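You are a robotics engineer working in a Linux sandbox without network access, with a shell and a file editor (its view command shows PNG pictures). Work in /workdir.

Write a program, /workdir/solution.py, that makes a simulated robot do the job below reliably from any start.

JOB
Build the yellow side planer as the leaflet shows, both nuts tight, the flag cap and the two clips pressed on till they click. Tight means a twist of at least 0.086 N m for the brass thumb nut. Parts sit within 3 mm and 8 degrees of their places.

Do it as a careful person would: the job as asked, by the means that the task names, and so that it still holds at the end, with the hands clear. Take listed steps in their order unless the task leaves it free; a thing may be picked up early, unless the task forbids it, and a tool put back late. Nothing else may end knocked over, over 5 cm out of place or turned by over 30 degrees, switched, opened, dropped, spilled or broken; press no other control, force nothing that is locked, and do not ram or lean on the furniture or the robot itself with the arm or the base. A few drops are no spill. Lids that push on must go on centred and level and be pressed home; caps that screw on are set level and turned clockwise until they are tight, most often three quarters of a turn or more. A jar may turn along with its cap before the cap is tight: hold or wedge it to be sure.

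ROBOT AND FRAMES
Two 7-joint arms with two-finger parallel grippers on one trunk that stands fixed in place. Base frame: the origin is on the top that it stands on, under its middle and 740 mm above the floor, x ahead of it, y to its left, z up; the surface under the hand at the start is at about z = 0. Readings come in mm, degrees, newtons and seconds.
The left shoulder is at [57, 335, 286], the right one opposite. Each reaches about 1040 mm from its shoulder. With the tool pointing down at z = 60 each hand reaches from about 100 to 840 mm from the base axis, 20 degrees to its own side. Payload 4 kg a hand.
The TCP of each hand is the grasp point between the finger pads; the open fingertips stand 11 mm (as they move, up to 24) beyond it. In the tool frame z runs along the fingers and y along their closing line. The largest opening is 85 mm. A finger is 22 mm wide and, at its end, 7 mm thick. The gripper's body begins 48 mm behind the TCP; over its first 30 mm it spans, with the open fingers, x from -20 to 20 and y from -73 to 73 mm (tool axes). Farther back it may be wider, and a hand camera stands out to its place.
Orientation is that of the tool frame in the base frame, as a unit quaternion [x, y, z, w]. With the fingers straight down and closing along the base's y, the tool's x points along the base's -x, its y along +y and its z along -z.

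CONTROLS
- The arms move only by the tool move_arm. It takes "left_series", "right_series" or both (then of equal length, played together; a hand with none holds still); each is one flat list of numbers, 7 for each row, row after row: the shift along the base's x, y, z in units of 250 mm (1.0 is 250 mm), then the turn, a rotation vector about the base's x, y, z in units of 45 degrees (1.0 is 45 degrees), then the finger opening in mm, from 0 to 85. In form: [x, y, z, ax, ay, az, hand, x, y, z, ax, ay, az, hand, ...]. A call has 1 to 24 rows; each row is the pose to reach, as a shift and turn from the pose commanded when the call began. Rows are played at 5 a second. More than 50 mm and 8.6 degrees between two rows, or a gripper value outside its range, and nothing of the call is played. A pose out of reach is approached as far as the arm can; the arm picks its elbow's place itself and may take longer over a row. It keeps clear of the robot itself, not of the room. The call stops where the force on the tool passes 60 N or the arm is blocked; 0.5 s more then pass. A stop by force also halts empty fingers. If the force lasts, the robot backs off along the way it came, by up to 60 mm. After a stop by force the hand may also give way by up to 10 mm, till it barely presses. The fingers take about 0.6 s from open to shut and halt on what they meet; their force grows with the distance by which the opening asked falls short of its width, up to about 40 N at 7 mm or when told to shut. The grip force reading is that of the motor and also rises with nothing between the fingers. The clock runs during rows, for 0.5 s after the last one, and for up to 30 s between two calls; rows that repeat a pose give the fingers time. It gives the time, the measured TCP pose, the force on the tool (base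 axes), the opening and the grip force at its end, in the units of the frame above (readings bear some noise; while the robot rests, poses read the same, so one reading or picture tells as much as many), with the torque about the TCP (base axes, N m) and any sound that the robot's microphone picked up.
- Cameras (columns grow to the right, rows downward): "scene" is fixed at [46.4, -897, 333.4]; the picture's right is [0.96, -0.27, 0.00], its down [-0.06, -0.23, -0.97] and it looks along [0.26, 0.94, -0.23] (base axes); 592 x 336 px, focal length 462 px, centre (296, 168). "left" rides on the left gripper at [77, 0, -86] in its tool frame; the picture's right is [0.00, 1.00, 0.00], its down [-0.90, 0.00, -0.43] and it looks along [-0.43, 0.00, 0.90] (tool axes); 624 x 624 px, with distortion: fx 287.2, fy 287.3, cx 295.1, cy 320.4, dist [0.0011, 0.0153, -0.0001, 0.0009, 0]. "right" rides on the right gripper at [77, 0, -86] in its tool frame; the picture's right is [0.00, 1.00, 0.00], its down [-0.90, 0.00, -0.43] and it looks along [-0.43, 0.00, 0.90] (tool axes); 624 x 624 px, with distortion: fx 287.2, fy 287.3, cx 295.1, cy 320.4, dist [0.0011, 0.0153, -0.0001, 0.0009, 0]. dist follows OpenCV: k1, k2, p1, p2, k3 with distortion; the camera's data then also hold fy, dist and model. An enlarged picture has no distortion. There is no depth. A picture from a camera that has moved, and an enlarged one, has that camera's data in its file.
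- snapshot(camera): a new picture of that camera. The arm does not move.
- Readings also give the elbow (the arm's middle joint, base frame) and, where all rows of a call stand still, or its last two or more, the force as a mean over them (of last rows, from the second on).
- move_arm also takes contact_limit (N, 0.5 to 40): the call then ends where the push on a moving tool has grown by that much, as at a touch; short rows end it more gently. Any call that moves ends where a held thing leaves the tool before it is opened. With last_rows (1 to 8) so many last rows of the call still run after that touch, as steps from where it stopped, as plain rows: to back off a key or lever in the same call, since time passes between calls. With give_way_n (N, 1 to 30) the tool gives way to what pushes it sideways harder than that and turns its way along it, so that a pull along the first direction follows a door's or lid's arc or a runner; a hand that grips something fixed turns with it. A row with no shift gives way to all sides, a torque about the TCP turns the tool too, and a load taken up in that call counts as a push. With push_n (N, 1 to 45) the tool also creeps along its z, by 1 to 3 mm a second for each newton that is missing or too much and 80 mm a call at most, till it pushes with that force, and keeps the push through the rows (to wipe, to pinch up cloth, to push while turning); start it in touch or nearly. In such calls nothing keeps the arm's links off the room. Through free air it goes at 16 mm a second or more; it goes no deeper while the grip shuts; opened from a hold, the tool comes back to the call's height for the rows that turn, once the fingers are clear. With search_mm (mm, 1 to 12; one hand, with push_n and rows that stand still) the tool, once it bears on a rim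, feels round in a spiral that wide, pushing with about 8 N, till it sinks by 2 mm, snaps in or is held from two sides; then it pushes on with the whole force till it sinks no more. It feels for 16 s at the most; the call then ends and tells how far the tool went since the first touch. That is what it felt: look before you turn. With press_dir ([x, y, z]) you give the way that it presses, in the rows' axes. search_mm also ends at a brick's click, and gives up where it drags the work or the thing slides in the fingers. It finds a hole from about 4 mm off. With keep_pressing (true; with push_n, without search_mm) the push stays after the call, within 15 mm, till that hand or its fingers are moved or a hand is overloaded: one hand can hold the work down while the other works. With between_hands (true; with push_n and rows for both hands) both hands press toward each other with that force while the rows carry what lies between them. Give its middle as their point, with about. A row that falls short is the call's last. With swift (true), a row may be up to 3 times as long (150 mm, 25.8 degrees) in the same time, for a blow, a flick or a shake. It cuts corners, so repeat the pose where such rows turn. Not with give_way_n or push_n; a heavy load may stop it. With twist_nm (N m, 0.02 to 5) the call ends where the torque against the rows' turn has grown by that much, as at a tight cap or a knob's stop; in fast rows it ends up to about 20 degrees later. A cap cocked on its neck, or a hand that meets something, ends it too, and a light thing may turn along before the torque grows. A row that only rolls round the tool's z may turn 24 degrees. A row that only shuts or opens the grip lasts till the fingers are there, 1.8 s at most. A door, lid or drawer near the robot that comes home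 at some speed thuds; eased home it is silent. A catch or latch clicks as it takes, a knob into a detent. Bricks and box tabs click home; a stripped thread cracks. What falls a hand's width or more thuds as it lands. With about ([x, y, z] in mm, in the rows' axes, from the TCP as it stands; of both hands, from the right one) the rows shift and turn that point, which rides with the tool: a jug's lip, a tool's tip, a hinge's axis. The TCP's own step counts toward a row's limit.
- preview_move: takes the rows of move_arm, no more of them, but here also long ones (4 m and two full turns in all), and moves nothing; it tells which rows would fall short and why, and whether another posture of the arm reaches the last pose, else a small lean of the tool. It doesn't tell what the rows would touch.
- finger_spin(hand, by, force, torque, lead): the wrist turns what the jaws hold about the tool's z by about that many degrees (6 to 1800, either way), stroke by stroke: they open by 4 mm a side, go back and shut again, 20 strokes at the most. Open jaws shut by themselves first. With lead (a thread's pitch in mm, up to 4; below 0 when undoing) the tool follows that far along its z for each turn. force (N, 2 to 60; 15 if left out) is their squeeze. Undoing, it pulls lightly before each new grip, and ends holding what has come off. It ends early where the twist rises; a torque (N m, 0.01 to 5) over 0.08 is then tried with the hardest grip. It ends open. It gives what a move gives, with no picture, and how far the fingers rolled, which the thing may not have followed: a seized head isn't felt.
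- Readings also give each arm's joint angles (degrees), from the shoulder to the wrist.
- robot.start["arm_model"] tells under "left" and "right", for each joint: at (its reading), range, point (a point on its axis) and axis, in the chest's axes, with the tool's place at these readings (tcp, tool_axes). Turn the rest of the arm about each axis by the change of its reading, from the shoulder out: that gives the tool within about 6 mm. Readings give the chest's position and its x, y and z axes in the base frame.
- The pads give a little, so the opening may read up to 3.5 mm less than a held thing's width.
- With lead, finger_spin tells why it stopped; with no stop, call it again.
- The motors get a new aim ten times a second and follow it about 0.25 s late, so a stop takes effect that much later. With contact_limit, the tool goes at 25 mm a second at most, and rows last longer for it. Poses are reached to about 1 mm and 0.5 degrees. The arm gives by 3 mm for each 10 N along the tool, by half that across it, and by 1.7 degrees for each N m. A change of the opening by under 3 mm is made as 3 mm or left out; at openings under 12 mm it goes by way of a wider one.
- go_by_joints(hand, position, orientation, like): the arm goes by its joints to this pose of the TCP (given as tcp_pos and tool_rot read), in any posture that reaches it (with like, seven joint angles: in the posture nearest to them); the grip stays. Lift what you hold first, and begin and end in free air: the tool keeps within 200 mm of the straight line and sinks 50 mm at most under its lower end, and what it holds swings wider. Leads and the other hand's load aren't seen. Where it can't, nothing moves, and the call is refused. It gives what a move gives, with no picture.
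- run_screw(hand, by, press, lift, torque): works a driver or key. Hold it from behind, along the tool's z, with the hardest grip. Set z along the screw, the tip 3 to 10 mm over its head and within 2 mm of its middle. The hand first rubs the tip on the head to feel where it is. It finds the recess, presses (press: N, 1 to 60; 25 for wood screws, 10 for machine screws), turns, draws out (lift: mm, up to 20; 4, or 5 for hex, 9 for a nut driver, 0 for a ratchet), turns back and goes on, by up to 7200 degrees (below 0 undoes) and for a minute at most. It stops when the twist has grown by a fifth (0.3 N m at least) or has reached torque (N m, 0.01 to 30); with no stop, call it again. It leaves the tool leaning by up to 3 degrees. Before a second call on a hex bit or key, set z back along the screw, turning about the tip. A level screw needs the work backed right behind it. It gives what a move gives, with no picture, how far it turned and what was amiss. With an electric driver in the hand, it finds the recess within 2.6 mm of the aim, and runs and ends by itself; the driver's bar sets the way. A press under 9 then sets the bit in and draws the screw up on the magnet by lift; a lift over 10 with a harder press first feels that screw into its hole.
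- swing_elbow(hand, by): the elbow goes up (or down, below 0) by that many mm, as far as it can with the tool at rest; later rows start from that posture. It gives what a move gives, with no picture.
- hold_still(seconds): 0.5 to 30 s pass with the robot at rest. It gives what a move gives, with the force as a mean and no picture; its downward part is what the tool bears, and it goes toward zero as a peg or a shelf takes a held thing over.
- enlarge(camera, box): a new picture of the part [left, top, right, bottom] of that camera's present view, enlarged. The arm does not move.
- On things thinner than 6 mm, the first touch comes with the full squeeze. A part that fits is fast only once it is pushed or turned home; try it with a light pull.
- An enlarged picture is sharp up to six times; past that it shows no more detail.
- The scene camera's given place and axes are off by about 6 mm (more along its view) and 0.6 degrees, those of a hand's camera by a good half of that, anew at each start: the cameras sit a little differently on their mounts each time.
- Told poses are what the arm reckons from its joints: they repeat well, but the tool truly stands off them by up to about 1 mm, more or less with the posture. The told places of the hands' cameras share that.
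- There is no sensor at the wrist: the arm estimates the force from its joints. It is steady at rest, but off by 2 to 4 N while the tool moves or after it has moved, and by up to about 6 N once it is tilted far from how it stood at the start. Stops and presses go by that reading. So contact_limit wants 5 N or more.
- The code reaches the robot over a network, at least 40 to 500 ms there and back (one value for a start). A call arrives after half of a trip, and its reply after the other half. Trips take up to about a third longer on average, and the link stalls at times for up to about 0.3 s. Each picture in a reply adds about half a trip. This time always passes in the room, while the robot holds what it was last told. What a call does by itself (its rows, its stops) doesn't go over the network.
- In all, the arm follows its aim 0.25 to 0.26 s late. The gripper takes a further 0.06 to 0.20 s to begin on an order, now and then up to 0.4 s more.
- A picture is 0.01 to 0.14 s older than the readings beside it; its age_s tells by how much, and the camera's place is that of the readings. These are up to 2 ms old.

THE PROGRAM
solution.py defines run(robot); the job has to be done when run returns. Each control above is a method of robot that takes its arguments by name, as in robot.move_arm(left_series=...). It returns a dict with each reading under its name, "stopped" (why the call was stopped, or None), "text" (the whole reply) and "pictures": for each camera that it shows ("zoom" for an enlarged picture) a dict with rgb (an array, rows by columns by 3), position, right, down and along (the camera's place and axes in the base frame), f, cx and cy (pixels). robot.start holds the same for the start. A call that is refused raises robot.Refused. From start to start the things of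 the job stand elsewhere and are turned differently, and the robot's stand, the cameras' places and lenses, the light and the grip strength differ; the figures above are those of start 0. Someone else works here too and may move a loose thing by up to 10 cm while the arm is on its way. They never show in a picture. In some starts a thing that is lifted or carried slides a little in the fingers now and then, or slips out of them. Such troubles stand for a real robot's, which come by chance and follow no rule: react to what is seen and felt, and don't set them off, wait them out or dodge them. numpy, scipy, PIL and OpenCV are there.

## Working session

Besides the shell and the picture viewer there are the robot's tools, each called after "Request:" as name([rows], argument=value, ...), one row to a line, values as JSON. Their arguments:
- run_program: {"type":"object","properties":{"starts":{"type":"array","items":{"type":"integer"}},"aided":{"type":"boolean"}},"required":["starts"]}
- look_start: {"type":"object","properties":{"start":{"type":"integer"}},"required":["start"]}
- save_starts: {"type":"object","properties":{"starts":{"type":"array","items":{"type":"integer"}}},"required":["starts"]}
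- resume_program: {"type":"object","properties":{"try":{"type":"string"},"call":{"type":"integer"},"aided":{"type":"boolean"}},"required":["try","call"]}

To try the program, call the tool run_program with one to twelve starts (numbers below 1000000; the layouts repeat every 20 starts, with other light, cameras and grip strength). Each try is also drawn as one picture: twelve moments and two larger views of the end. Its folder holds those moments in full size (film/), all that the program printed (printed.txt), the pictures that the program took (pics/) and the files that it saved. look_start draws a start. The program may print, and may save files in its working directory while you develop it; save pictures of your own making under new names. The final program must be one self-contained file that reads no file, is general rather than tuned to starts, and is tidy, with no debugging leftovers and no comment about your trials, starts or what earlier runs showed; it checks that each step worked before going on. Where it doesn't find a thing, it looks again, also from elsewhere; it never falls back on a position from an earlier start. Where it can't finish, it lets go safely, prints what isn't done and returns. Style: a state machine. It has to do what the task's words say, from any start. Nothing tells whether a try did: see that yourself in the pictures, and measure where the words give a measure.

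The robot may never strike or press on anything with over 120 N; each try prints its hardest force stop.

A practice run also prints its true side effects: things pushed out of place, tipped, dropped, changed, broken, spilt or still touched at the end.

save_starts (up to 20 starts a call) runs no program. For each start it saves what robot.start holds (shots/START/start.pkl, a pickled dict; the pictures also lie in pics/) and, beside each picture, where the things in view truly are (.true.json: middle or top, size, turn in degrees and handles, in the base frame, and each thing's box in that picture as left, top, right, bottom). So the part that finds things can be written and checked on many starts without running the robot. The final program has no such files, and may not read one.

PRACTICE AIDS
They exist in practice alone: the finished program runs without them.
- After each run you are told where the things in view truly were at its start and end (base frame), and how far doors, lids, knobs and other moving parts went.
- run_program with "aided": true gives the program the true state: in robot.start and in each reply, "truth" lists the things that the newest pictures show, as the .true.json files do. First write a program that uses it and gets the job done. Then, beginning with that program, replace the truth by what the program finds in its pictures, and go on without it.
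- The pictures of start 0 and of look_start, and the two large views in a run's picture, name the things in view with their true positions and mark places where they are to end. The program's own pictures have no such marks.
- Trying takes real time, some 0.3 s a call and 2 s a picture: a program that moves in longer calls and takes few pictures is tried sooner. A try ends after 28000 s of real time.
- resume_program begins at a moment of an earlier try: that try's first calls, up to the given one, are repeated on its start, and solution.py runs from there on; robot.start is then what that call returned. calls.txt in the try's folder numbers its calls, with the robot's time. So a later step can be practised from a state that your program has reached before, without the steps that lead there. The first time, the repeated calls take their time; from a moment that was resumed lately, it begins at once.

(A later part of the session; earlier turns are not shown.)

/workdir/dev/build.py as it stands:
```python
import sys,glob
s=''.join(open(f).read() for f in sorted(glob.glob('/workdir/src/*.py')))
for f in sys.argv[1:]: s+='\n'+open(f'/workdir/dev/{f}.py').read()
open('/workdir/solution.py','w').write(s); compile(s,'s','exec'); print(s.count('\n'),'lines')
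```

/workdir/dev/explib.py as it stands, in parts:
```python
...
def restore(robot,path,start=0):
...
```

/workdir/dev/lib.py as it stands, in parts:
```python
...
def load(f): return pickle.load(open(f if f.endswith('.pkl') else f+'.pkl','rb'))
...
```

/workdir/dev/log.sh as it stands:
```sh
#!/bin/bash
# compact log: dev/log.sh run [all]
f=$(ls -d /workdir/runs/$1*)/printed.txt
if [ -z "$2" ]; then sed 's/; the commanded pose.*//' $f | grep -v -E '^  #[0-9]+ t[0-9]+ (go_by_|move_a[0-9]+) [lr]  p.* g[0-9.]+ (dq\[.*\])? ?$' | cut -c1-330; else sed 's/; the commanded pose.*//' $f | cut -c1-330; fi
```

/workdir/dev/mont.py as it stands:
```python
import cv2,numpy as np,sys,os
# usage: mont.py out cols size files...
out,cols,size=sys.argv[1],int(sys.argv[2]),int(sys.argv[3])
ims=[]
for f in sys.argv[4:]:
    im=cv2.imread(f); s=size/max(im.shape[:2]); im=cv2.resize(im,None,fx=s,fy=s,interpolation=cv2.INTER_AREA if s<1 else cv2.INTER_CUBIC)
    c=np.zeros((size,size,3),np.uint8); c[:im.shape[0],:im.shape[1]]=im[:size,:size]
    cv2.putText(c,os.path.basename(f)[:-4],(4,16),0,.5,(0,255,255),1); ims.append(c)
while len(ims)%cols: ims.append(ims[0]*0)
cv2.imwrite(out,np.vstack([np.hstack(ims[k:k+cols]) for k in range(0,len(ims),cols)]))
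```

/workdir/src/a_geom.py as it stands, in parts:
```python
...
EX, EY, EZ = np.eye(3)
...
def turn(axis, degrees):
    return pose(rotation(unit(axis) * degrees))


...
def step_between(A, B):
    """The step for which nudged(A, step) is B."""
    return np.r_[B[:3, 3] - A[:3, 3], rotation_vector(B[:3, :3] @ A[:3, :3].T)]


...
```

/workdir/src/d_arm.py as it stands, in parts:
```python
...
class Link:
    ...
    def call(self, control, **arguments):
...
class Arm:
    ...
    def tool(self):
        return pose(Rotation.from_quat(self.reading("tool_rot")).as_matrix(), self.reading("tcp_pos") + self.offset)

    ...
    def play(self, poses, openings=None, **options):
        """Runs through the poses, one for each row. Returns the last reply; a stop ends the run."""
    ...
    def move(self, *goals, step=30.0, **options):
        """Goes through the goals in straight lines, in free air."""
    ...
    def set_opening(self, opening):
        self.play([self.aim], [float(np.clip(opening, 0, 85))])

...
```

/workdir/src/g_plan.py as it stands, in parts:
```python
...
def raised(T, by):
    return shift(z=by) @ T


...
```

View /workdir/v/leaflet.png

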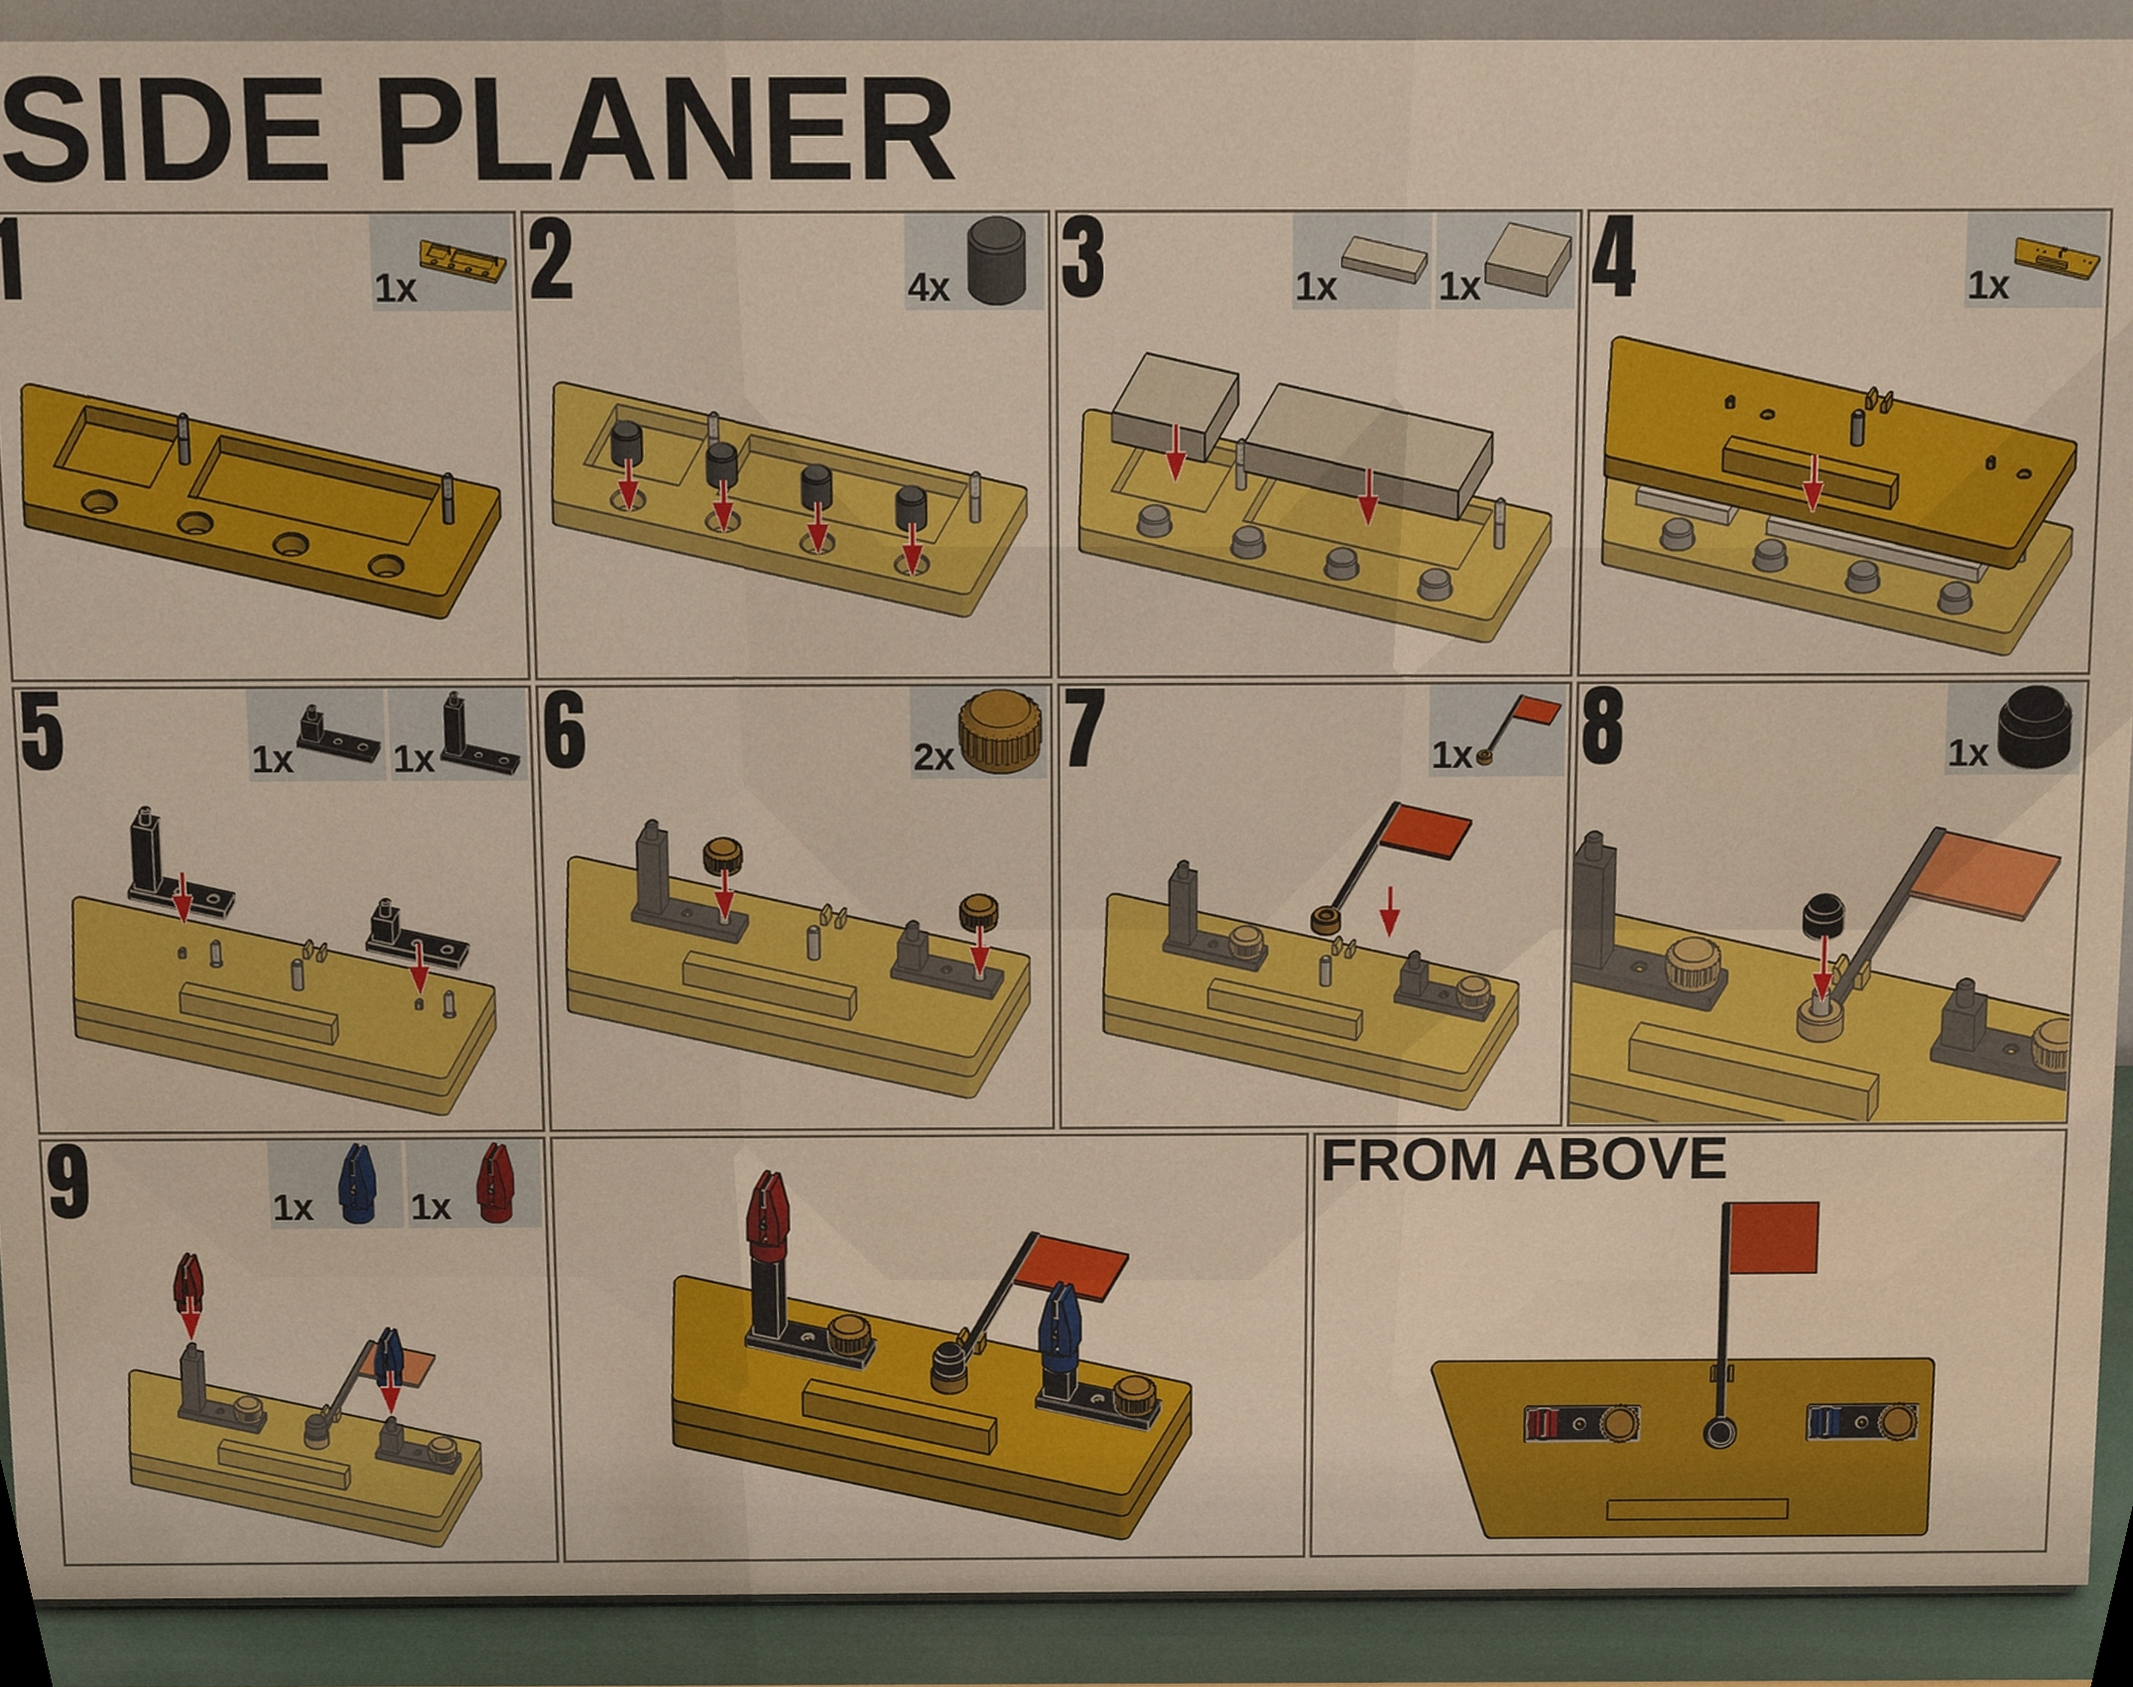

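View /workdir/start0/pics/000_right.png

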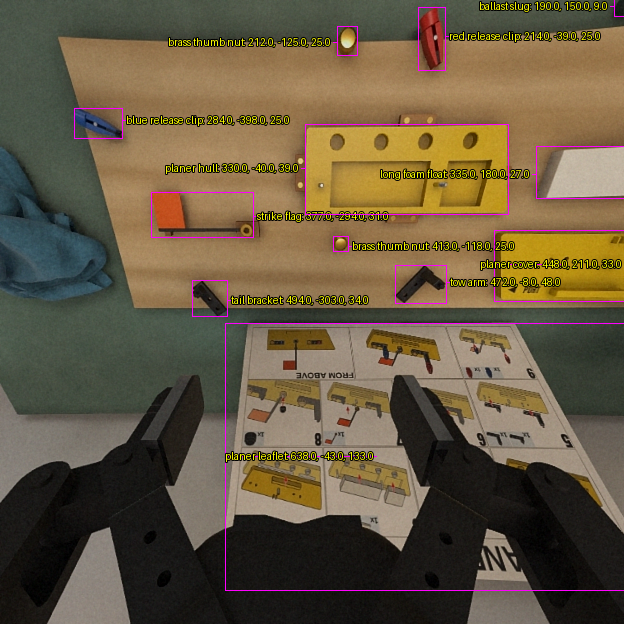

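```bash
cd /workdir && tail -25 runs/007_start0/calls.txt | cut -c1-200; dev/log.sh 007 all | tail -32; ls runs/007_start0
```

```text
147 296.5 s go_by_joints
148 304.8 s go_by_joints
149 306.2 s move_arm
150 306.5 s enlarge
151 307.9 s move_arm
152 309.7 s move_arm
153 311.0 s move_arm
154 313.9 s move_arm
155 314.1 s enlarge
156 314.6 s enlarge
157 316.0 s move_arm
158 317.9 s move_arm
159 318.2 s enlarge
160 324.6 s finger_spin
161 324.9 s enlarge
162 332.8 s finger_spin
163 333.0 s enlarge
164 342.7 s finger_spin
165 342.9 s enlarge
166 400.4 s finger_spin
167 400.7 s enlarge
168 470.6 s finger_spin
169 470.9 s enlarge
170 499.6 s finger_spin
171 499.8 s enlarge
   seated [-0.2  0.3  0.2 -0.2 -0.1 -0.3] 0.96 259
== thumb nut left 0.3 lean 0 early 0.0 open 30.0
  #45 t290 move_a2 r  p[ 343.3 -112.   202. ] F[-0.8  0.5 -3.3] M[-0.09, -0.1, -0.1] w19.5 g0.0  
  #46 t296 go_by_ r  p[ 208.1 -539.   394.5] F[ 0.8  2.2 -1. ] M[-0.2, 0.13, -0.01] w19.5 g0.0 dq[-0.2  0.2 -0.1 -0.4 -0.1  0.4 -0.1] 
  #47 t305 go_by_ l  p[ 210.7 -124.6  191.1] F[ 0.1 -1.  -0.5] M[0.08, 0.07, -0.11] w19.5 g0.1 dq[ 0.2 -0.1 -0.2 -0.   0.5  0.1 -0.2] 
  #48 t306 move_a3 l  p[ 210.5 -124.1  101.7] F[-0.4  0.8 -0.4] M[-0.18, -0.12, 0.08] w29.4 g0.1  
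   pre thumb nut [ 0.1  0.9 -0.  -0.  -0.   0. ] 0.89 119
  #50 t308 move_a2 l  p[ 210.9 -123.7   62.2] F[-0.7 -0.2 -0.3] M[-0.12, -0.19, 0.04] w29.4 g0.0  
  #51 t310 move_a5 l {'contact_limit': 10} p[ 211.4 -124.    47.3] F[-0.4 -0.1 -0.8] M[-0.07, -0.1, 0.1] w29.4 g0.1  
  #52 t311 move_a1 l  p[ 211.4 -124.    47.2] F[-0.3  0.  -0.8] M[-0.08, -0.1, 0.1] w17.7 g39.9  
   held vs plan [ 0.1  0.  -0.1 -0.1  0.1  0.1]
  #53 t314 move_a10 l  p[ 340.3 -147.   104.3] F[ 0.1  0.9 -1. ] M[-0.3, 0.11, -0.07] w17.7 g39.6  
   posture [  60.2   43.9    1.4   79.9   -1.4   56.2 -132.5] predicted [  59.4   44.1    0.3   79.6   -0.4   56.2 -133.3]
   inhand [-0.  0. -0.  0. -0.  0.] 0.95 111 free [ 0.   0.1 -0.1 -0.1 -0.2  0. ]
   base [-0.   0.6  0.1  0.1  0.   0.6] 0.99 163
  #56 t316 move_a2 l  p[ 341.5 -146.8   91. ] F[-1.4  0.4 -0.7] M[-0.17, -0.2, 0.06] w17.7 g39.9  
   err above [-0.1  0.3 -1.  -0.   0.1 -0.1]
  #57 t318 move_a6 l {'contact_limit': 6} p[ 341.6 -147.5   84.4] F[-1.8  0.5 -0.3] M[-0.31, -0.36, 0.08] w17.7 g39.5  stopped in row 6 (left hand): the force on the tool changed by as much as was asked
   down True [ 0.  -0.4  6.4 -0.1  0.1 -0.1]
   inhand [ 0. -0. -0.  0. -0. -0.] 0.95 111 free [ 0.1 -0.  -0.1  0.3  0.  -0. ]
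  #59 t325 finger l {'by': 60, 'force': 15, 'torque': 0.12, 'lead': 0.8} p[ 341.1 -147.3   84.4] F[-0.3 -0.6  0. ] M[0.03, -0.12, 0.09] w26.4 g0.1  fingers rolled: 60.0 | strokes: 1
dq [-5.1  0.5 -9.3 -0.5  8.2  0.5 53.7] [ -0.5  -0.2   6.4  -0.1   0.1 -60.2]
  #61 t333 finger l {'by': 90, 'force': 15, 'torque': 0.12, 'lead': 0.8} p[ 341.  -146.6   84.3] F[-0.6 -0.2  0.4] M[-0.01, -0.24, -0.05] w26.4 g0.1  fingers rolled: 90.0 | strokes: 2
dq [ -9.2   2.4 -17.2  -0.3  15.6   2.2  78.5] [  -0.6    0.5    6.3   -0.3    0.  -150.1]
  #63 t343 finger l {'by': 180, 'force': 15, 'torque': 0.12, 'lead': 0.8} p[ 340.7 -147.2   83.4] F[-0.5 -0.6 -1.8] M[-0.09, -0.07, 0.06] w26.4 g0.1  fingers rolled: 180.0 | strokes: 2
dq [-13.7  11.  -32.2  -0.5  28.9  11.9 160.9] [-0.9 -0.1  5.4  0.1 -0.1 30.1]
  #65 t400 finger l {'by': 720, 'force': 15, 'torque': 0.12, 'lead': 0.8} p[ 339.6 -146.1   82.2] F[-0.8 -0.5 -0.4] M[-0.12, -0.22, 0.04] w26.4 g0.1  fingers rolled: 720.0 | strokes: 5
dq [ 1.4 -1.6  3.3  0.5 -2.3 -1.7  1.3] [-2.   1.   4.2  0.1 -0.8 29.7]
  #67 t471 finger l {'by': 1800, 'force': 15, 'torque': 0.12, 'lead': 0.8} p[ 339.6 -147.5   82.2] F[-1.2 -0.7 -0.8] M[-0.04, -0.23, -0.05] w26.0 g0.1  fingers rolled: 900.0 | strokes: 6
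dq [-0.4  0.1 -0.5  0.4  0.5 -0.6  0.4] [-2.  -0.4  4.2 -0.5 -0.5 28.8]
  #69 t500 finger l {'by': 1800, 'force': 15, 'torque': 0.12, 'lead': 0.8} p[ 340.3 -147.3   86.8] F[ 0.6 -0.2  0.6] M[0.07, 0.01, -0.03] w0.0 g29.8  fingers rolled: 143.0 | strokes: 2 | stopped: the grip shut on nothing
dq [  5.9  -5.8  14.   -0.3 -12.2  -5.2 -56.6] [-1.3 -0.2  8.8 -0.5 -1.  93.1]
calls.txt
film
film.png
nut.pk
o0002_hand.jpg
o0004_base.jpg
o0005_hand.jpg
o0008_hand.jpg
o0011_seated.jpg
o0015_pre.jpg
o0020_hand.jpg
o0021_base.jpg
o0026_seated.jpg
o0031_pre.jpg
o0038_hand.jpg
o0039_base.jpg
o0044_seated.jpg
o0049_pre.jpg
o0054_hand.jpg
o0055_base.jpg
o0058_hand.jpg
pics
printed.txt
solution.py
state.pk
v0002.pk
v0002.png
v0004.pk
v0004.png
v0005.pk
v0005.png
v0008.pk
v0008.png
v0011.pk
v0011.png
v0015.pk
v0015.png
v0020.pk
v0020.png
v0021.pk
v0021.png
v0026.pk
v0026.png
v0031.pk
v0031.png
v0038.pk
v0038.png
v0039.pk
v0039.png
v0044.pk
v0044.png
v0049.pk
v0049.png
v0054.pk
v0054.png
v0055.pk
v0055.png
v0058.pk
v0058.png
v0060.pk
v0060.png
v0062.pk
v0062.png
v0064.pk
v0064.png
v0066.pk
v0066.png
v0068.pk
v0068.png
v0070.pk
v0070.png
```

```bash
cd /workdir && cat > dev/exp3.py <<'EOF'
def nut_truth(arm,seat):
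    r=arm.link.call('snapshot',camera=arm.name) if False else None
def run(robot):
    w,(L,R),P=restore(robot,'/workdir/runs/007_start0/state.pk')
    name,T,seat,held=pickle.load(open('/workdir/runs/007_start0/nut.pk','rb'));arm=L
    start=arm.tool.copy();start[:2,3]=T[:2,3];start[:3,:3]=T[:3,:3]
    turned=0
    def at(roll,turned): return raised(start,-0.8*turned/360-0.3)@turn(EZ,roll)
    def show():
        r=arm.link.call('snapshot',camera='left');tr=r.get('truth');tr=tr['things'] if isinstance(tr,dict) else tr
        print('   TRUTH',[t for t in tr if 'nut' in t['name']])
    arm.play([at(r,0) for r in (12,24,35)],[15]*3);turned=35
    for k in range(36):
        arm.play([arm.aim]+[at(r,turned) for r in (12,-12,-35,-35)],[24]*5)
        arm.play([arm.aim]+[at(-35+d,turned+d) for d in (23,47,70,70,70,70)],[16]*7);turned+=70
        if k%9==0: show()
    for k in range(12):
        arm.play([arm.aim]+[at(r,turned) for r in (12,-12,-35,-35)],[24]*5)
        r=arm.link.call('finger_spin',hand='left',by=60,force=15,torque=0.12,lead=0.8);arm.aim=arm.tool;turned+=60
        print(r['text'].split('\n')[-3:],{k:v for k,v in r.items() if not k.startswith(('left','right','text','truth','chest'))})
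        if r['stopped']: break
    show()
    for tw in (0.1,0.15,0.2,0.3,0.5,0.8):
        arm.play([arm.aim]+[at(r,turned) for r in (12,-12,-35,-35)],[24]*5)
        arm.play([arm.aim]*4,[0]*4)
        arm.play([at(-35+d,turned) for d in range(3,70,3)],[0]*23,twist_nm=tw);print('   rolled',step_between(at(-35,turned),arm.tool))
        arm.link.call('hold_still',seconds=.5)
    show()
EOF
python3 dev/build.py debug fromtruth explib exp3
```

```text
1350 lines
```

Request:
resume_program(try="007_start0", call=158, aided=true)

```text
start 0: the program crashed; ended at 511 s after 81 calls; force stops 0; side effects: none; picture: runs/008_start0/film.png
truly, at the start (base frame, mm): ballast slug middle [190.0, 150.0, 9.0], turned -174.0 degrees; ballast slug middle [196.0, 221.0, 9.0], turned 10.0 degrees; ballast slug middle [282.0, 214.0, 27.0], turned 62.0 degrees; short foam float middle [335.0, 300.0, 27.0], turned -90.0 degrees; long foam float middle [335.0, 180.0, 27.0], turned -90.0 degrees; planer cover middle [448.0, 211.0, 33.0], turned 89.0 degrees; tow arm middle [472.0, -8.0, 48.0], turned -37.0 degrees; tail bracket middle [494.0, -303.0, 34.0], turned 35.0 degrees; strike flag middle [377.0, -294.0, 31.0], turned -180.0 degrees; red release clip middle [214.0, -39.0, 25.0], turned 115.0 degrees; blue release clip middle [284.0, -398.0, 25.0], turned 159.0 degrees; brass thumb nut middle [413.0, -118.0, 25.0], turned -86.0 degrees; brass thumb nut middle [212.0, -125.0, 25.0], turned 117.0 degrees; flag cap middle [152.0, -14.0, 6.0], turned 167.0 degrees; planer hull middle [330.0, -40.0, 39.0], turned -90.0 degrees; planer leaflet middle [638.0, -43.0, 133.0], turned -90.0 degrees
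truly, at the end (base frame, mm): planer cover middle [330.0, -39.0, 47.0], turned -90.0 degrees; tow arm middle [343.0, 9.0, 74.0], turned -91.0 degrees; tail bracket middle [342.0, -130.0, 60.0], turned -90.0 degrees; strike flag middle [377.0, -294.0, 31.0], turned -180.0 degrees; red release clip middle [214.0, -39.0, 25.0], turned 115.0 degrees; blue release clip middle [284.0, -398.0, 25.0], turned 159.0 degrees; brass thumb nut middle [413.0, -118.0, 25.0], turned -86.0 degrees; brass thumb nut middle [342.0, -147.0, 57.0], turned 107.0 degrees; flag cap middle [152.0, -14.0, 6.0], turned 167.0 degrees; planer hull middle [330.0, -39.0, 39.0], turned -90.0 degrees; planer project board middle [360.0, -40.0, 14.0], turned -90.0 degrees; planer leaflet middle [638.0, -43.0, 133.0], turned -90.0 degrees; blue fishing t-shirt middle [405.0, -559.0, 35.0], its own corners (two of the hem, then the upper outer ends) [[410.0, -478.0, 2.0], [428.0, -554.0, 1.0], [307.0, -575.0, 1.0], [478.0, -498.0, 3.0]], the middle of its top edge [353.0, -651.0, 2.0], 17% lying open
14] w23.6 g0.1  
  #75 t492 move_a7 l  p[ 341.1 -146.7   76.5] F[-0.2  0.2  0.2] M[-0.17, -0.21, 0.04] w17.7 g18.4  
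  #76 t494 move_a5 l  p[ 341.2 -147.2   77.1] F[-0.7  0.4  0.6] M[-0.13, -0.15, 0.09] w23.6 g0.0  
  #77 t497 move_a7 l  p[ 341.  -146.5   76.4] F[-0.1  1.9  0.7] M[-0.09, -0.2, -0.04] w17.7 g18.7  
  #78 t499 move_a5 l  p[ 340.8 -147.4   76.6] F[-1.  -0.5 -0.8] M[0.0, -0.19, 0.09] w23.6 g0.0  
  #79 t510 finger l {'by': 60, 'force': 15, 'torque': 0.12, 'lead': 0.8} p[ 340.7 -146.5   76.5] F[-1.2 -0.3 -1.5] M[-0.01, -0.3, -0.04] w26.4 g0.0  fingers rolled: 2.0 | strokes: 2 | stopped: the twist at the wrist rose to the torque asked for
['fingers rolled: 2.0', 'strokes: 2', 'stopped: the twist at the wrist rose to the torque asked for'] {'stopped': 'the twist at the wrist rose to the torque asked for', 'time': 510.5, 'fingers rolled': 2.0, 'strokes': 2, 'pictures': {}}
   TRUTH [{'name': 'brass thumb nut', 'centre': [413.0, -118.0, 25.0], 'size': [18.0, 17.0, 13.0], 'yaw': -86.0, 'tilt': 0, 'foot_top_z': [18.0, 31.0]}, {'name': 'brass thumb nut', 'centre': [342.0, -147.0, 57.0], 'size': [18.0, 17.0, 13.0], 'yaw': 107.0, 'tilt': 0, 'foot_top_z': [51.0, 64.0]}]
Traceback (most recent call last):
  File "solution.py", line 602, in call
    reply = getattr(self.robot, control)(**arguments)
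Refused: row 2 steps farther than a row can; nothing moved

The above exception was the direct cause of the following exception:

Traceback (most recent call last):
  File "solution.py", line 1346, in run
    arm.play([arm.aim]+[at(r,turned) for r in (12,-12,-35,-35)],[24]*5)
    ~~~~~~~~^^^^^^^^^^^^^^^^^^^^^^^^^^^^^^^^^^^^^^^^^^^^^^^^^^^^^^^^^^^
  File "solution.py", line 648, in play
    reply = self.link.call("move_arm", **{f"{self.name}_series": np.ravel(rows).tolist()}, **options)
  File "solution.py", line 1171, in _logged
    r = _call(self, control, **kw)
  File "solution.py", line 604, in call
    raise Setback(f"{control} was refused: {refusal}") from refusal
<run_path>.Setback: move_arm was refused: row 2 steps farther than a row can; nothing moved
```

```bash
cd /workdir && dev/log.sh 008 all | grep -v 'move_a5' | cut -c1-260 | head -60; grep -o "TRUTH.*" runs/008_start0/printed.txt | sed 's/.*}, {//'
```

```text
  #1 t319 move_a3 l  p[ 341.4 -147.1   84.3] F[-0.9  0.8 -0.4] M[-0.3, -0.11, 0.07] w17.7 g20.9  
  #3 t324 move_a7 l  p[ 341.1 -146.5   83.8] F[-0.8  0.5 -1.2] M[-0.09, -0.01, 0.19] w17.7 g18.6  
   TRUTH [{'name': 'brass thumb nut', 'centre': [413.0, -118.0, 25.0], 'size': [18.0, 17.0, 13.0], 'yaw': -86.0, 'tilt': 0, 'foot_top_z': [18.0, 31.0]}, {'name': 'brass thumb nut', 'centre': [342.0, -147.0, 62.0], 'size': [18.0, 17.0, 13.0], 'yaw': 8.0, 'tilt'
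  #6 t329 move_a7 l  p[ 341.8 -147.1   83.7] F[-0.3  0.  -0.7] M[-0.19, -0.08, 0.12] w17.1 g17.3  
  #8 t334 move_a7 l  p[ 341.7 -147.2   83.4] F[ 0.  -0.2 -0.7] M[-0.13, -0.13, 0.15] w17.1 g18.2  
  #10 t339 move_a7 l  p[ 341.4 -146.3   83. ] F[-0.7 -0.5 -1.4] M[0.16, -0.32, 0.07] w17.1 g18.0  
  #12 t344 move_a7 l  p[ 341.7 -147.2   82.9] F[-0.6 -0.2 -1.3] M[-0.22, -0.24, 0.02] w17.1 g17.3  
  #14 t349 move_a7 l  p[ 341.3 -146.8   83. ] F[-1.4 -0.1  0. ] M[0.06, -0.1, -0.05] w17.1 g17.6  
  #16 t353 move_a7 l  p[ 341.4 -147.2   82.5] F[-0.8 -1.2 -0.2] M[-0.21, -0.19, -0.02] w17.1 g17.7  
  #18 t358 move_a7 l  p[ 341.4 -146.9   82.6] F[-0.3 -0.5  0. ] M[-0.12, -0.07, 0.06] w17.1 g17.1  
  #20 t363 move_a7 l  p[ 341.8 -147.2   82.4] F[-0.9  0.3 -1.3] M[-0.04, -0.09, -0.06] w17.1 g18.1  
  #22 t368 move_a7 l  p[ 341.7 -147.1   82.4] F[-1.  -1.1 -1. ] M[-0.06, -0.14, -0.05] w17.1 g17.8  
   TRUTH [{'name': 'brass thumb nut', 'centre': [413.0, -118.0, 25.0], 'size': [18.0, 17.0, 13.0], 'yaw': -86.0, 'tilt': 0, 'foot_top_z': [18.0, 31.0]}, {'name': 'brass thumb nut', 'centre': [344.0, -147.0, 60.0], 'size': [18.0, 17.0, 13.0], 'yaw': 79.0, 'tilt
  #25 t373 move_a7 l  p[ 341.3 -147.    81.9] F[-1.6  0.1 -0.5] M[-0.14, 0.05, 0.0] w17.1 g18.1  
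  #27 t378 move_a7 l  p[ 342.1 -147.2   81.8] F[-1.5  0.2 -0.6] M[-0.22, -0.3, -0.01] w17.1 g17.4  
  #29 t383 move_a7 l  p[ 341.3 -146.9   81.5] F[-1.3 -1.4 -0.5] M[0.2, -0.01, 0.07] w17.1 g17.6  
  #31 t388 move_a7 l  p[ 341.  -146.6   81.2] F[-1.1 -0.4  0.4] M[0.0, -0.03, 0.01] w17.1 g17.9  
  #33 t393 move_a7 l  p[ 341.4 -146.7   81.4] F[-0.9 -0.3  0.3] M[-0.13, -0.18, 0.09] w17.1 g18.0  
  #35 t398 move_a7 l  p[ 341.1 -146.5   81.1] F[-0.9 -0.9  0.4] M[-0.01, 0.02, 0.14] w17.1 g17.4  
  #37 t403 move_a7 l  p[ 341.4 -146.9   80.9] F[-0.5 -1.5  0.1] M[0.07, -0.07, -0.01] w17.1 g17.7  
  #39 t408 move_a7 l  p[ 341.8 -146.9   80.5] F[-3.1  0.2 -0.4] M[-0.18, -0.44, -0.09] w17.1 g17.6  
  #41 t413 move_a7 l  p[ 340.8 -146.9   80.7] F[-0.1 -0.7 -0.3] M[-0.02, -0.02, -0.02] w17.1 g17.5  
   TRUTH [{'name': 'brass thumb nut', 'centre': [413.0, -118.0, 25.0], 'size': [18.0, 17.0, 13.0], 'yaw': -86.0, 'tilt': 0, 'foot_top_z': [18.0, 31.0]}, {'name': 'brass thumb nut', 'centre': [343.0, -147.0, 59.0], 'size': [18.0, 17.0, 13.0], 'yaw': 151.0, 'til
  #44 t418 move_a7 l  p[ 341.2 -146.7   79.7] F[-1.7 -0.5 -1.3] M[-0.05, -0.35, -0.06] w17.1 g17.5  
  #46 t423 move_a7 l  p[ 341.3 -147.2   80. ] F[-1.6  0.7 -0.4] M[-0.18, -0.14, 0.03] w17.1 g17.8  
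  #48 t427 move_a7 l  p[ 341.6 -146.9   79.7] F[-1.6 -0.2  0.3] M[-0.02, 0.01, 0.12] w17.1 g17.7  
  #50 t432 move_a7 l  p[ 341.8 -146.8   79.4] F[-2.6  0.1 -1.5] M[-0.1, -0.07, 0.0] w17.1 g18.2  
  #52 t437 move_a7 l  p[ 341.3 -146.9   79.1] F[-2.1  1.   0.8] M[0.0, -0.23, 0.05] w17.1 g17.9  
  #54 t442 move_a7 l  p[ 341.9 -146.8   79.1] F[-0.4  0.4  0.1] M[0.03, 0.03, 0.14] w17.1 g18.0  
  #56 t447 move_a7 l  p[ 341.8 -146.8   78.9] F[-0.2  0.   0.1] M[-0.01, -0.07, 0.1] w17.1 g17.5  
  #58 t451 move_a7 l  p[ 341.6 -147.1   78.8] F[-1.9 -0.8 -0.7] M[0.14, -0.12, 0.07] w17.1 g18.0  
  #60 t456 move_a7 l  p[ 341.5 -146.7   78.6] F[-1.6 -0.9  0.1] M[-0.06, -0.24, -0.02] w17.1 g17.8  
   TRUTH [{'name': 'brass thumb nut', 'centre': [413.0, -118.0, 25.0], 'size': [18.0, 17.0, 13.0], 'yaw': -86.0, 'tilt': 0, 'foot_top_z': [18.0, 31.0]}, {'name': 'brass thumb nut', 'centre': [343.0, -147.0, 57.0], 'size': [18.0, 17.0, 13.0], 'yaw': -137.0, 'ti
  #63 t461 move_a7 l  p[ 341.5 -147.2   78.3] F[-1.3  0.2  0.3] M[-0.08, -0.24, 0.07] w17.1 g17.9  
  #65 t466 move_a7 l  p[ 341.5 -146.9   78.2] F[-0.5  0.9  0.4] M[0.04, 0.02, 0.05] w17.7 g18.0  
  #67 t471 move_a7 l  p[ 341.3 -146.8   77.6] F[-0.3  1.8  1.7] M[-0.24, 0.07, 0.22] w17.7 g18.5  
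  #69 t476 move_a7 l  p[ 341.2 -146.3   77.4] F[ 0.8  0.6 -0.2] M[0.19, 0.08, -0.04] w17.7 g18.6  
  #71 t481 move_a7 l  p[ 341.6 -146.6   77.2] F[-1.3  1.1 -0.3] M[0.1, -0.1, -0.16] w17.7 g18.8  
  #73 t486 move_a7 l  p[ 341.2 -146.5   76.7] F[ 0.1  0.8 -1.7] M[-0.11, -0.11, -0.23] w17.7 g18.8  
  #75 t492 move_a7 l  p[ 341.1 -146.7   76.5] F[-0.2  0.2  0.2] M[-0.17, -0.21, 0.04] w17.7 g18.4  
  #77 t497 move_a7 l  p[ 341.  -146.5   76.4] F[-0.1  1.9  0.7] M[-0.09, -0.2, -0.04] w17.7 g18.7  
  #79 t510 finger l {'by': 60, 'force': 15, 'torque': 0.12, 'lead': 0.8} p[ 340.7 -146.5   76.5] F[-1.2 -0.3 -1.5] M[-0.01, -0.3, -0.04] w26.4 g0.0  fingers rolled: 2.0 | strokes: 2 | stopped: the twist at the wrist rose to the torque asked for
['fingers rolled: 2.0', 'strokes: 2', 'stopped: the twist at the wrist rose to the torque asked for'] {'stopped': 'the twist at the wrist rose to the torque asked for', 'time': 510.5, 'fingers rolled': 2.0, 'strokes': 2, 'pictures': {}}
   TRUTH [{'name': 'brass thumb nut', 'centre': [413.0, -118.0, 25.0], 'size': [18.0, 17.0, 13.0], 'yaw': -86.0, 'tilt': 0, 'foot_top_z': [18.0, 31.0]}, {'name': 'brass thumb nut', 'centre': [342.0, -147.0, 57.0], 'size': [18.0, 17.0, 13.0], 'yaw': 107.0, 'til
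Traceback (most recent call last):
  File "solution.py", line 602, in call
    reply = getattr(self.robot, control)(**arguments)
Refused: row 2 steps farther than a row can; nothing moved

The above exception was the direct cause of the following exception:

Traceback (most recent call last):
'name': 'brass thumb nut', 'centre': [342.0, -147.0, 62.0], 'size': [18.0, 17.0, 13.0], 'yaw': 8.0, 'tilt': 0, 'foot_top_z': [55.0, 68.0]}]
'name': 'brass thumb nut', 'centre': [344.0, -147.0, 60.0], 'size': [18.0, 17.0, 13.0], 'yaw': 79.0, 'tilt': 0, 'foot_top_z': [54.0, 67.0]}]
'name': 'brass thumb nut', 'centre': [343.0, -147.0, 59.0], 'size': [18.0, 17.0, 13.0], 'yaw': 151.0, 'tilt': 0, 'foot_top_z': [52.0, 65.0]}]
'name': 'brass thumb nut', 'centre': [343.0, -147.0, 57.0], 'size': [18.0, 17.0, 13.0], 'yaw': -137.0, 'tilt': 0, 'foot_top_z': [51.0, 64.0]}]
'name': 'brass thumb nut', 'centre': [342.0, -147.0, 57.0], 'size': [18.0, 17.0, 13.0], 'yaw': 107.0, 'tilt': 0, 'foot_top_z': [51.0, 64.0]}]
```

```bash
cd /workdir && tail -3 runs/008_start0/calls.txt; cat > dev/exp3.py <<'EOF'
def run(robot):
    w,(L,R),P=restore(robot,'/workdir/runs/007_start0/state.pk')
    name,T,seat,held=pickle.load(open('/workdir/runs/007_start0/nut.pk','rb'));arm=L
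    start=T.copy();start[2,3]=79.5
    def at(roll): return start@turn(EZ,roll)
    def show():
        r=arm.link.call('snapshot',camera='left');tr=r.get('truth');tr=tr['things'] if isinstance(tr,dict) else tr
        print('   TRUTH',[(t['name'],t['centre'],t['yaw'],t['foot_top_z']) for t in tr if abs(t['centre'][0]-340)<20])
    for tq in (0.12,0.2,0.3,0.45,0.7,1.2):
        arm.opening=26;arm.move(at(-35))
        r=arm.link.call('finger_spin',hand='left',by=60,force=15,torque=tq,lead=0.8);arm.aim=arm.tool
        show()
    for tw in (0.3,0.6,1.5):
        arm.opening=26;arm.move(at(-35))
        arm.play([arm.aim]*4,[0]*4)
        arm.play([at(-35+d) for d in range(3,70,3)],[0]*23,twist_nm=tw);print('   rolled',step_between(at(-35),arm.tool))
        arm.set_opening(26)
        show()
EOF
python3 dev/build.py debug fromtruth explib exp3
```

```text
236 499.0 s move_arm
237 510.5 s finger_spin
238 510.7 s snapshot
1340 lines
```

Request:
resume_program(try="008_start0", call=237, aided=true)

```text
start 0: the program ran to its end; ended at 620 s after 33 calls; force stops 0; side effects: none; picture: runs/009_start0/film.png
truly, at the start (base frame, mm): ballast slug middle [190.0, 150.0, 9.0], turned -174.0 degrees; ballast slug middle [196.0, 221.0, 9.0], turned 10.0 degrees; ballast slug middle [282.0, 214.0, 27.0], turned 62.0 degrees; short foam float middle [335.0, 300.0, 27.0], turned -90.0 degrees; long foam float middle [335.0, 180.0, 27.0], turned -90.0 degrees; planer cover middle [448.0, 211.0, 33.0], turned 89.0 degrees; tow arm middle [472.0, -8.0, 48.0], turned -37.0 degrees; tail bracket middle [494.0, -303.0, 34.0], turned 35.0 degrees; strike flag middle [377.0, -294.0, 31.0], turned -180.0 degrees; red release clip middle [214.0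, -39.0, 25.0], turned 115.0 degrees; blue release clip middle [284.0, -398.0, 25.0], turned 159.0 degrees; brass thumb nut middle [413.0, -118.0, 25.0], turned -86.0 degrees; brass thumb nut middle [212.0, -125.0, 25.0], turned 117.0 degrees; flag cap middle [152.0, -14.0, 6.0], turned 167.0 degrees; planer hull middle [330.0, -40.0, 39.0], turned -90.0 degrees; planer leaflet middle [638.0, -43.0, 133.0], turned -90.0 degrees
truly, at the end (base frame, mm): planer cover middle [331.0, -40.0, 47.0], turned -91.0 degrees; tow arm middle [345.0, 8.0, 74.0], turned -92.0 degrees; tail bracket middle [342.0, -130.0, 60.0], turned -91.0 degrees; strike flag middle [377.0, -294.0, 31.0], turned -180.0 degrees; red release clip middle [214.0, -39.0, 25.0], turned 115.0 degrees; blue release clip middle [284.0, -398.0, 25.0], turned 159.0 degrees; brass thumb nut middle [413.0, -118.0, 25.0], turned -86.0 degrees; brass thumb nut middle [342.0, -148.0, 57.0], turned 73.0 degrees; flag cap middle [152.0, -14.0, 6.0], turned 167.0 degrees; planer hull middle [330.0, -40.0, 39.0], turned -90.0 degrees; planer project board middle [360.0, -40.0, 14.0], turned -90.0 degrees; planer leaflet middle [638.0, -43.0, 133.0], turned -90.0 degrees; blue fishing t-shirt middle [405.0, -559.0, 35.0], its own corners (two of the hem, then the upper outer ends) [[410.0, -478.0, 2.0], [428.0, -554.0, 1.0], [307.0, -575.0, 1.0], [478.0, -498.0, 3.0]], the middle of its top edge [353.0, -651.0, 2.0], 17% lying open
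0, 64.0]), ('planer hull', [330.0, -39.0, 39.0], -91.0, [18.0, 60.0])]
  #19 t591 move_a10 l  p[ 341.9 -147.5   79.5] F[-0.2  0.8 -0.5] M[-0.19, 0.02, 0.08] w27.6 g0.0  
  #20 t593 move_a4 l  p[ 342.1 -147.2   80.1] F[0.  0.6 0.4] M[-0.24, 0.19, 0.16] w17.1 g39.7  
  #21 t594 move_a23 l {'twist_nm': 0.3} p[ 340.8 -147.9   80. ] F[ 0.2  0.7 -1.1] M[-0.33, -0.11, -0.07] w17.7 g40.1  stopped in row 3 (left hand): the torque grew by the amount asked; the commanded pose is now the measured one
   rolled [-0.8 -0.8 -0.2  0.4  0.3 -5.3]
  #22 t596 move_a1 l  p[ 340.7 -147.8   79.9] F[-0.2  1.  -1.2] M[-0.3, -0.17, -0.01] w26.4 g0.2  
   TRUTH [('planer cover', [330.0, -38.0, 47.0], -92.0, [32.0, 63.0]), ('tow arm', [345.0, 10.0, 74.0], -93.0, [45.0, 104.0]), ('tail bracket', [341.0, -129.0, 60.0], -92.0, [45.0, 76.0]), ('brass thumb nut', [341.0, -146.0, 57.0], 75.0, [51.0, 64.0]), ('planer hull', [330.0, -38.0, 39.0], -91.0, [18.0, 60.0])]
  #24 t597 move_a1 l  p[ 341.4 -146.7   80.6] F[-1.3 -0.7 -0.2] M[0.06, -0.28, -0.03] w26.4 g0.0  
  #25 t599 move_a4 l  p[ 341.4 -147.1   80.9] F[-1.3 -2.6 -0.2] M[0.16, -0.32, -0.04] w17.1 g39.9  
  #26 t607 move_a23 l {'twist_nm': 0.6} p[ 341.2 -146.8   80.7] F[-2.5  0.5 -0.4] M[-0.06, -0.12, 0.15] w17.1 g39.7  
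   rolled [ -0.4   0.3   0.5  -0.5   0.1 -69. ]
  #27 t608 move_a1 l  p[ 341.2 -146.8   80.7] F[-0.8  0.1 -0.1] M[-0.09, -0.14, 0.03] w26.4 g0.0  
   TRUTH [('planer cover', [331.0, -39.0, 47.0], -91.0, [32.0, 63.0]), ('tow arm', [345.0, 9.0, 74.0], -92.0, [45.0, 104.0]), ('tail bracket', [343.0, -130.0, 60.0], -91.0, [45.0, 76.0]), ('brass thumb nut', [343.0, -147.0, 57.0], 74.0, [51.0, 64.0]), ('planer hull', [330.0, -39.0, 39.0], -90.0, [18.0, 60.0])]
  #29 t612 move_a12 l  p[ 341.  -146.9   80.2] F[-0.1  0.5  0.6] M[-0.02, 0.0, 0.0] w26.4 g0.0  
  #30 t613 move_a4 l  p[ 341.  -146.8   80.1] F[-0.4  0.3  1.1] M[-0.05, -0.09, 0.01] w17.1 g40.0  
  #31 t619 move_a23 l {'twist_nm': 1.5} p[ 341.6 -146.9   80.2] F[-1.2  1.5 -0.5] M[-0.05, -0.02, -0.01] w17.7 g39.6  
   rolled [  0.    0.2  -0.   -0.3  -0.1 -68.9]
  #32 t620 move_a1 l  p[ 341.7 -147.    80.2] F[-0.5  0.8 -0.5] M[-0.05, -0.02, -0.06] w26.4 g0.0  
   TRUTH [('planer cover', [331.0, -40.0, 47.0], -91.0, [32.0, 63.0]), ('tow arm', [345.0, 8.0, 74.0], -92.0, [45.0, 104.0]), ('tail bracket', [342.0, -130.0, 60.0], -91.0, [45.0, 76.0]), ('brass thumb nut', [342.0, -148.0, 57.0], 73.0, [51.0, 64.0]), ('planer hull', [330.0, -40.0, 39.0], -90.0, [18.0, 60.0])]
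```

```bash
cd /workdir && dev/log.sh 009 all | cut -c1-420 | head -22 | sed "s/('planer cover.*('brass/('brass/"
```

```text
  #1 t511 move_a1 l  p[ 341.4 -148.    80.1] F[-1.3  0.  -0.5] M[-0.06, -0.12, 0.04] w26.4 g0.0  
  #2 t522 finger l {'by': 60, 'force': 15, 'torque': 0.12, 'lead': 0.8} p[ 341.  -148.8   80.6] F[-0.7  0.8 -1.3] M[-0.14, -0.19, 0.12] w26.0 g0.0  fingers rolled: 2.0 | strokes: 2 | stopped: the twist at the wrist rose to the torque asked for
   TRUTH [('brass thumb nut', [342.0, -147.0, 57.0], 107.0, [51.0, 64.0]), ('planer hull', [330.0, -39.0, 39.0], -90.0, [18.0, 60.0])]
  #4 t523 move_a1 l  p[ 341.5 -146.6   80.6] F[-1.1  0.   0.2] M[0.07, -0.21, 0.13] w26.0 g0.1  
  #5 t535 finger l {'by': 60, 'force': 15, 'torque': 0.2, 'lead': 0.8} p[ 339.9 -147.1   80.8] F[-0.1  1.8 -0.9] M[-0.31, -0.15, -0.01] w26.0 g0.1  fingers rolled: 8.0 | strokes: 2 | stopped: the twist at the wrist rose to the torque asked for
   TRUTH [('brass thumb nut', [342.0, -147.0, 57.0], 97.0, [51.0, 64.0]), ('planer hull', [330.0, -39.0, 39.0], -90.0, [18.0, 60.0])]
  #7 t537 move_a3 l  p[ 341.9 -147.1   80.1] F[-0.3  0.1  0.2] M[0.0, -0.07, 0.04] w26.0 g0.1  
  #8 t551 finger l {'by': 60, 'force': 15, 'torque': 0.3, 'lead': 0.8} p[ 341.2 -146.1   80.7] F[-0.1  0.   0.3] M[-0.04, -0.1, 0.12] w27.6 g0.0  fingers rolled: 60.0 | strokes: 2
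   TRUTH [('brass thumb nut', [341.0, -147.0, 57.0], 91.0, [51.0, 64.0]), ('planer hull', [330.0, -39.0, 39.0], -91.0, [18.0, 60.0])]
  #10 t555 move_a11 l  p[ 341.1 -146.8   80. ] F[-1.1  0.4 -0.3] M[0.06, -0.17, 0.01] w27.6 g0.0  
  #11 t562 finger l {'by': 60, 'force': 15, 'torque': 0.45, 'lead': 0.8} p[ 338.4 -147.1   80.1] F[-0.5 -1.  -0.3] M[0.1, -0.17, -0.09] w27.3 g0.0  fingers rolled: 60.0 | strokes: 1
   TRUTH [('brass thumb nut', [340.0, -147.0, 57.0], 89.0, [51.0, 64.0]), ('planer hull', [330.0, -38.0, 39.0], -91.0, [18.0, 60.0])]
  #13 t566 move_a10 l  p[ 342.7 -147.4   81.5] F[-0.3  0.3 -0.5] M[-0.18, -0.09, 0.03] w27.3 g0.0  
  #14 t580 finger l {'by': 60, 'force': 15, 'torque': 0.7, 'lead': 0.8} p[ 342.7 -147.5   86.2] F[-0.1 -0.4  0.5] M[-0.03, -0.11, -0.04] w0.0 g32.3  fingers rolled: 1.0 | strokes: 1 | stopped: the grip shut on nothing
   TRUTH [('brass thumb nut', [342.0, -147.0, 57.0], 90.0, [51.0, 64.0]), ('planer hull', [330.0, -39.0, 39.0], -91.0, [18.0, 60.0])]
  #16 t582 move_a1 l  p[ 341.4 -147.    80.2] F[ 0.2  1.  -0.7] M[-0.2, 0.13, 0.01] w26.0 g0.1  
  #17 t588 finger l {'by': 60, 'force': 15, 'torque': 1.2, 'lead': 0.8} p[ 339.5 -146.4   80.4] F[ 0.3  1.1 -1. ] M[-0.32, -0.03, 0.03] w27.6 g0.1  fingers rolled: 60.0 | strokes: 1
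   TRUTH [('brass thumb nut', [341.0, -147.0, 57.0], 75.0, [51.0, 64.0]), ('planer hull', [330.0, -39.0, 39.0], -91.0, [18.0, 60.0])]
  #19 t591 move_a10 l  p[ 341.9 -147.5   79.5] F[-0.2  0.8 -0.5] M[-0.19, 0.02, 0.08] w27.6 g0.0  
  #20 t593 move_a4 l  p[ 342.1 -147.2   80.1] F[0.  0.6 0.4] M[-0.24, 0.19, 0.16] w17.1 g39.7  
  #21 t594 move_a23 l {'twist_nm': 0.3} p[ 340.8 -147.9   80. ] F[ 0.2  0.7 -1.1] M[-0.33, -0.11, -0.07] w17.7 g40.1  stopped in row 3 (left hand): the torque grew by the amount asked
   rolled [-0.8 -0.8 -0.2  0.4  0.3 -5.3]
```

```bash
cd /workdir
python3 dev/mont.py /tmp/m.png 4 480 shots/{1,3,4,5,6,10,12,13,15,16,17,19}/pics/000_right.png; ls shots/1/pics
```

```text
000_left.json
000_left.png
000_left.true.json
000_right.json
000_right.png
000_right.true.json
000_scene.json
000_scene.png
000_scene.true.json
```

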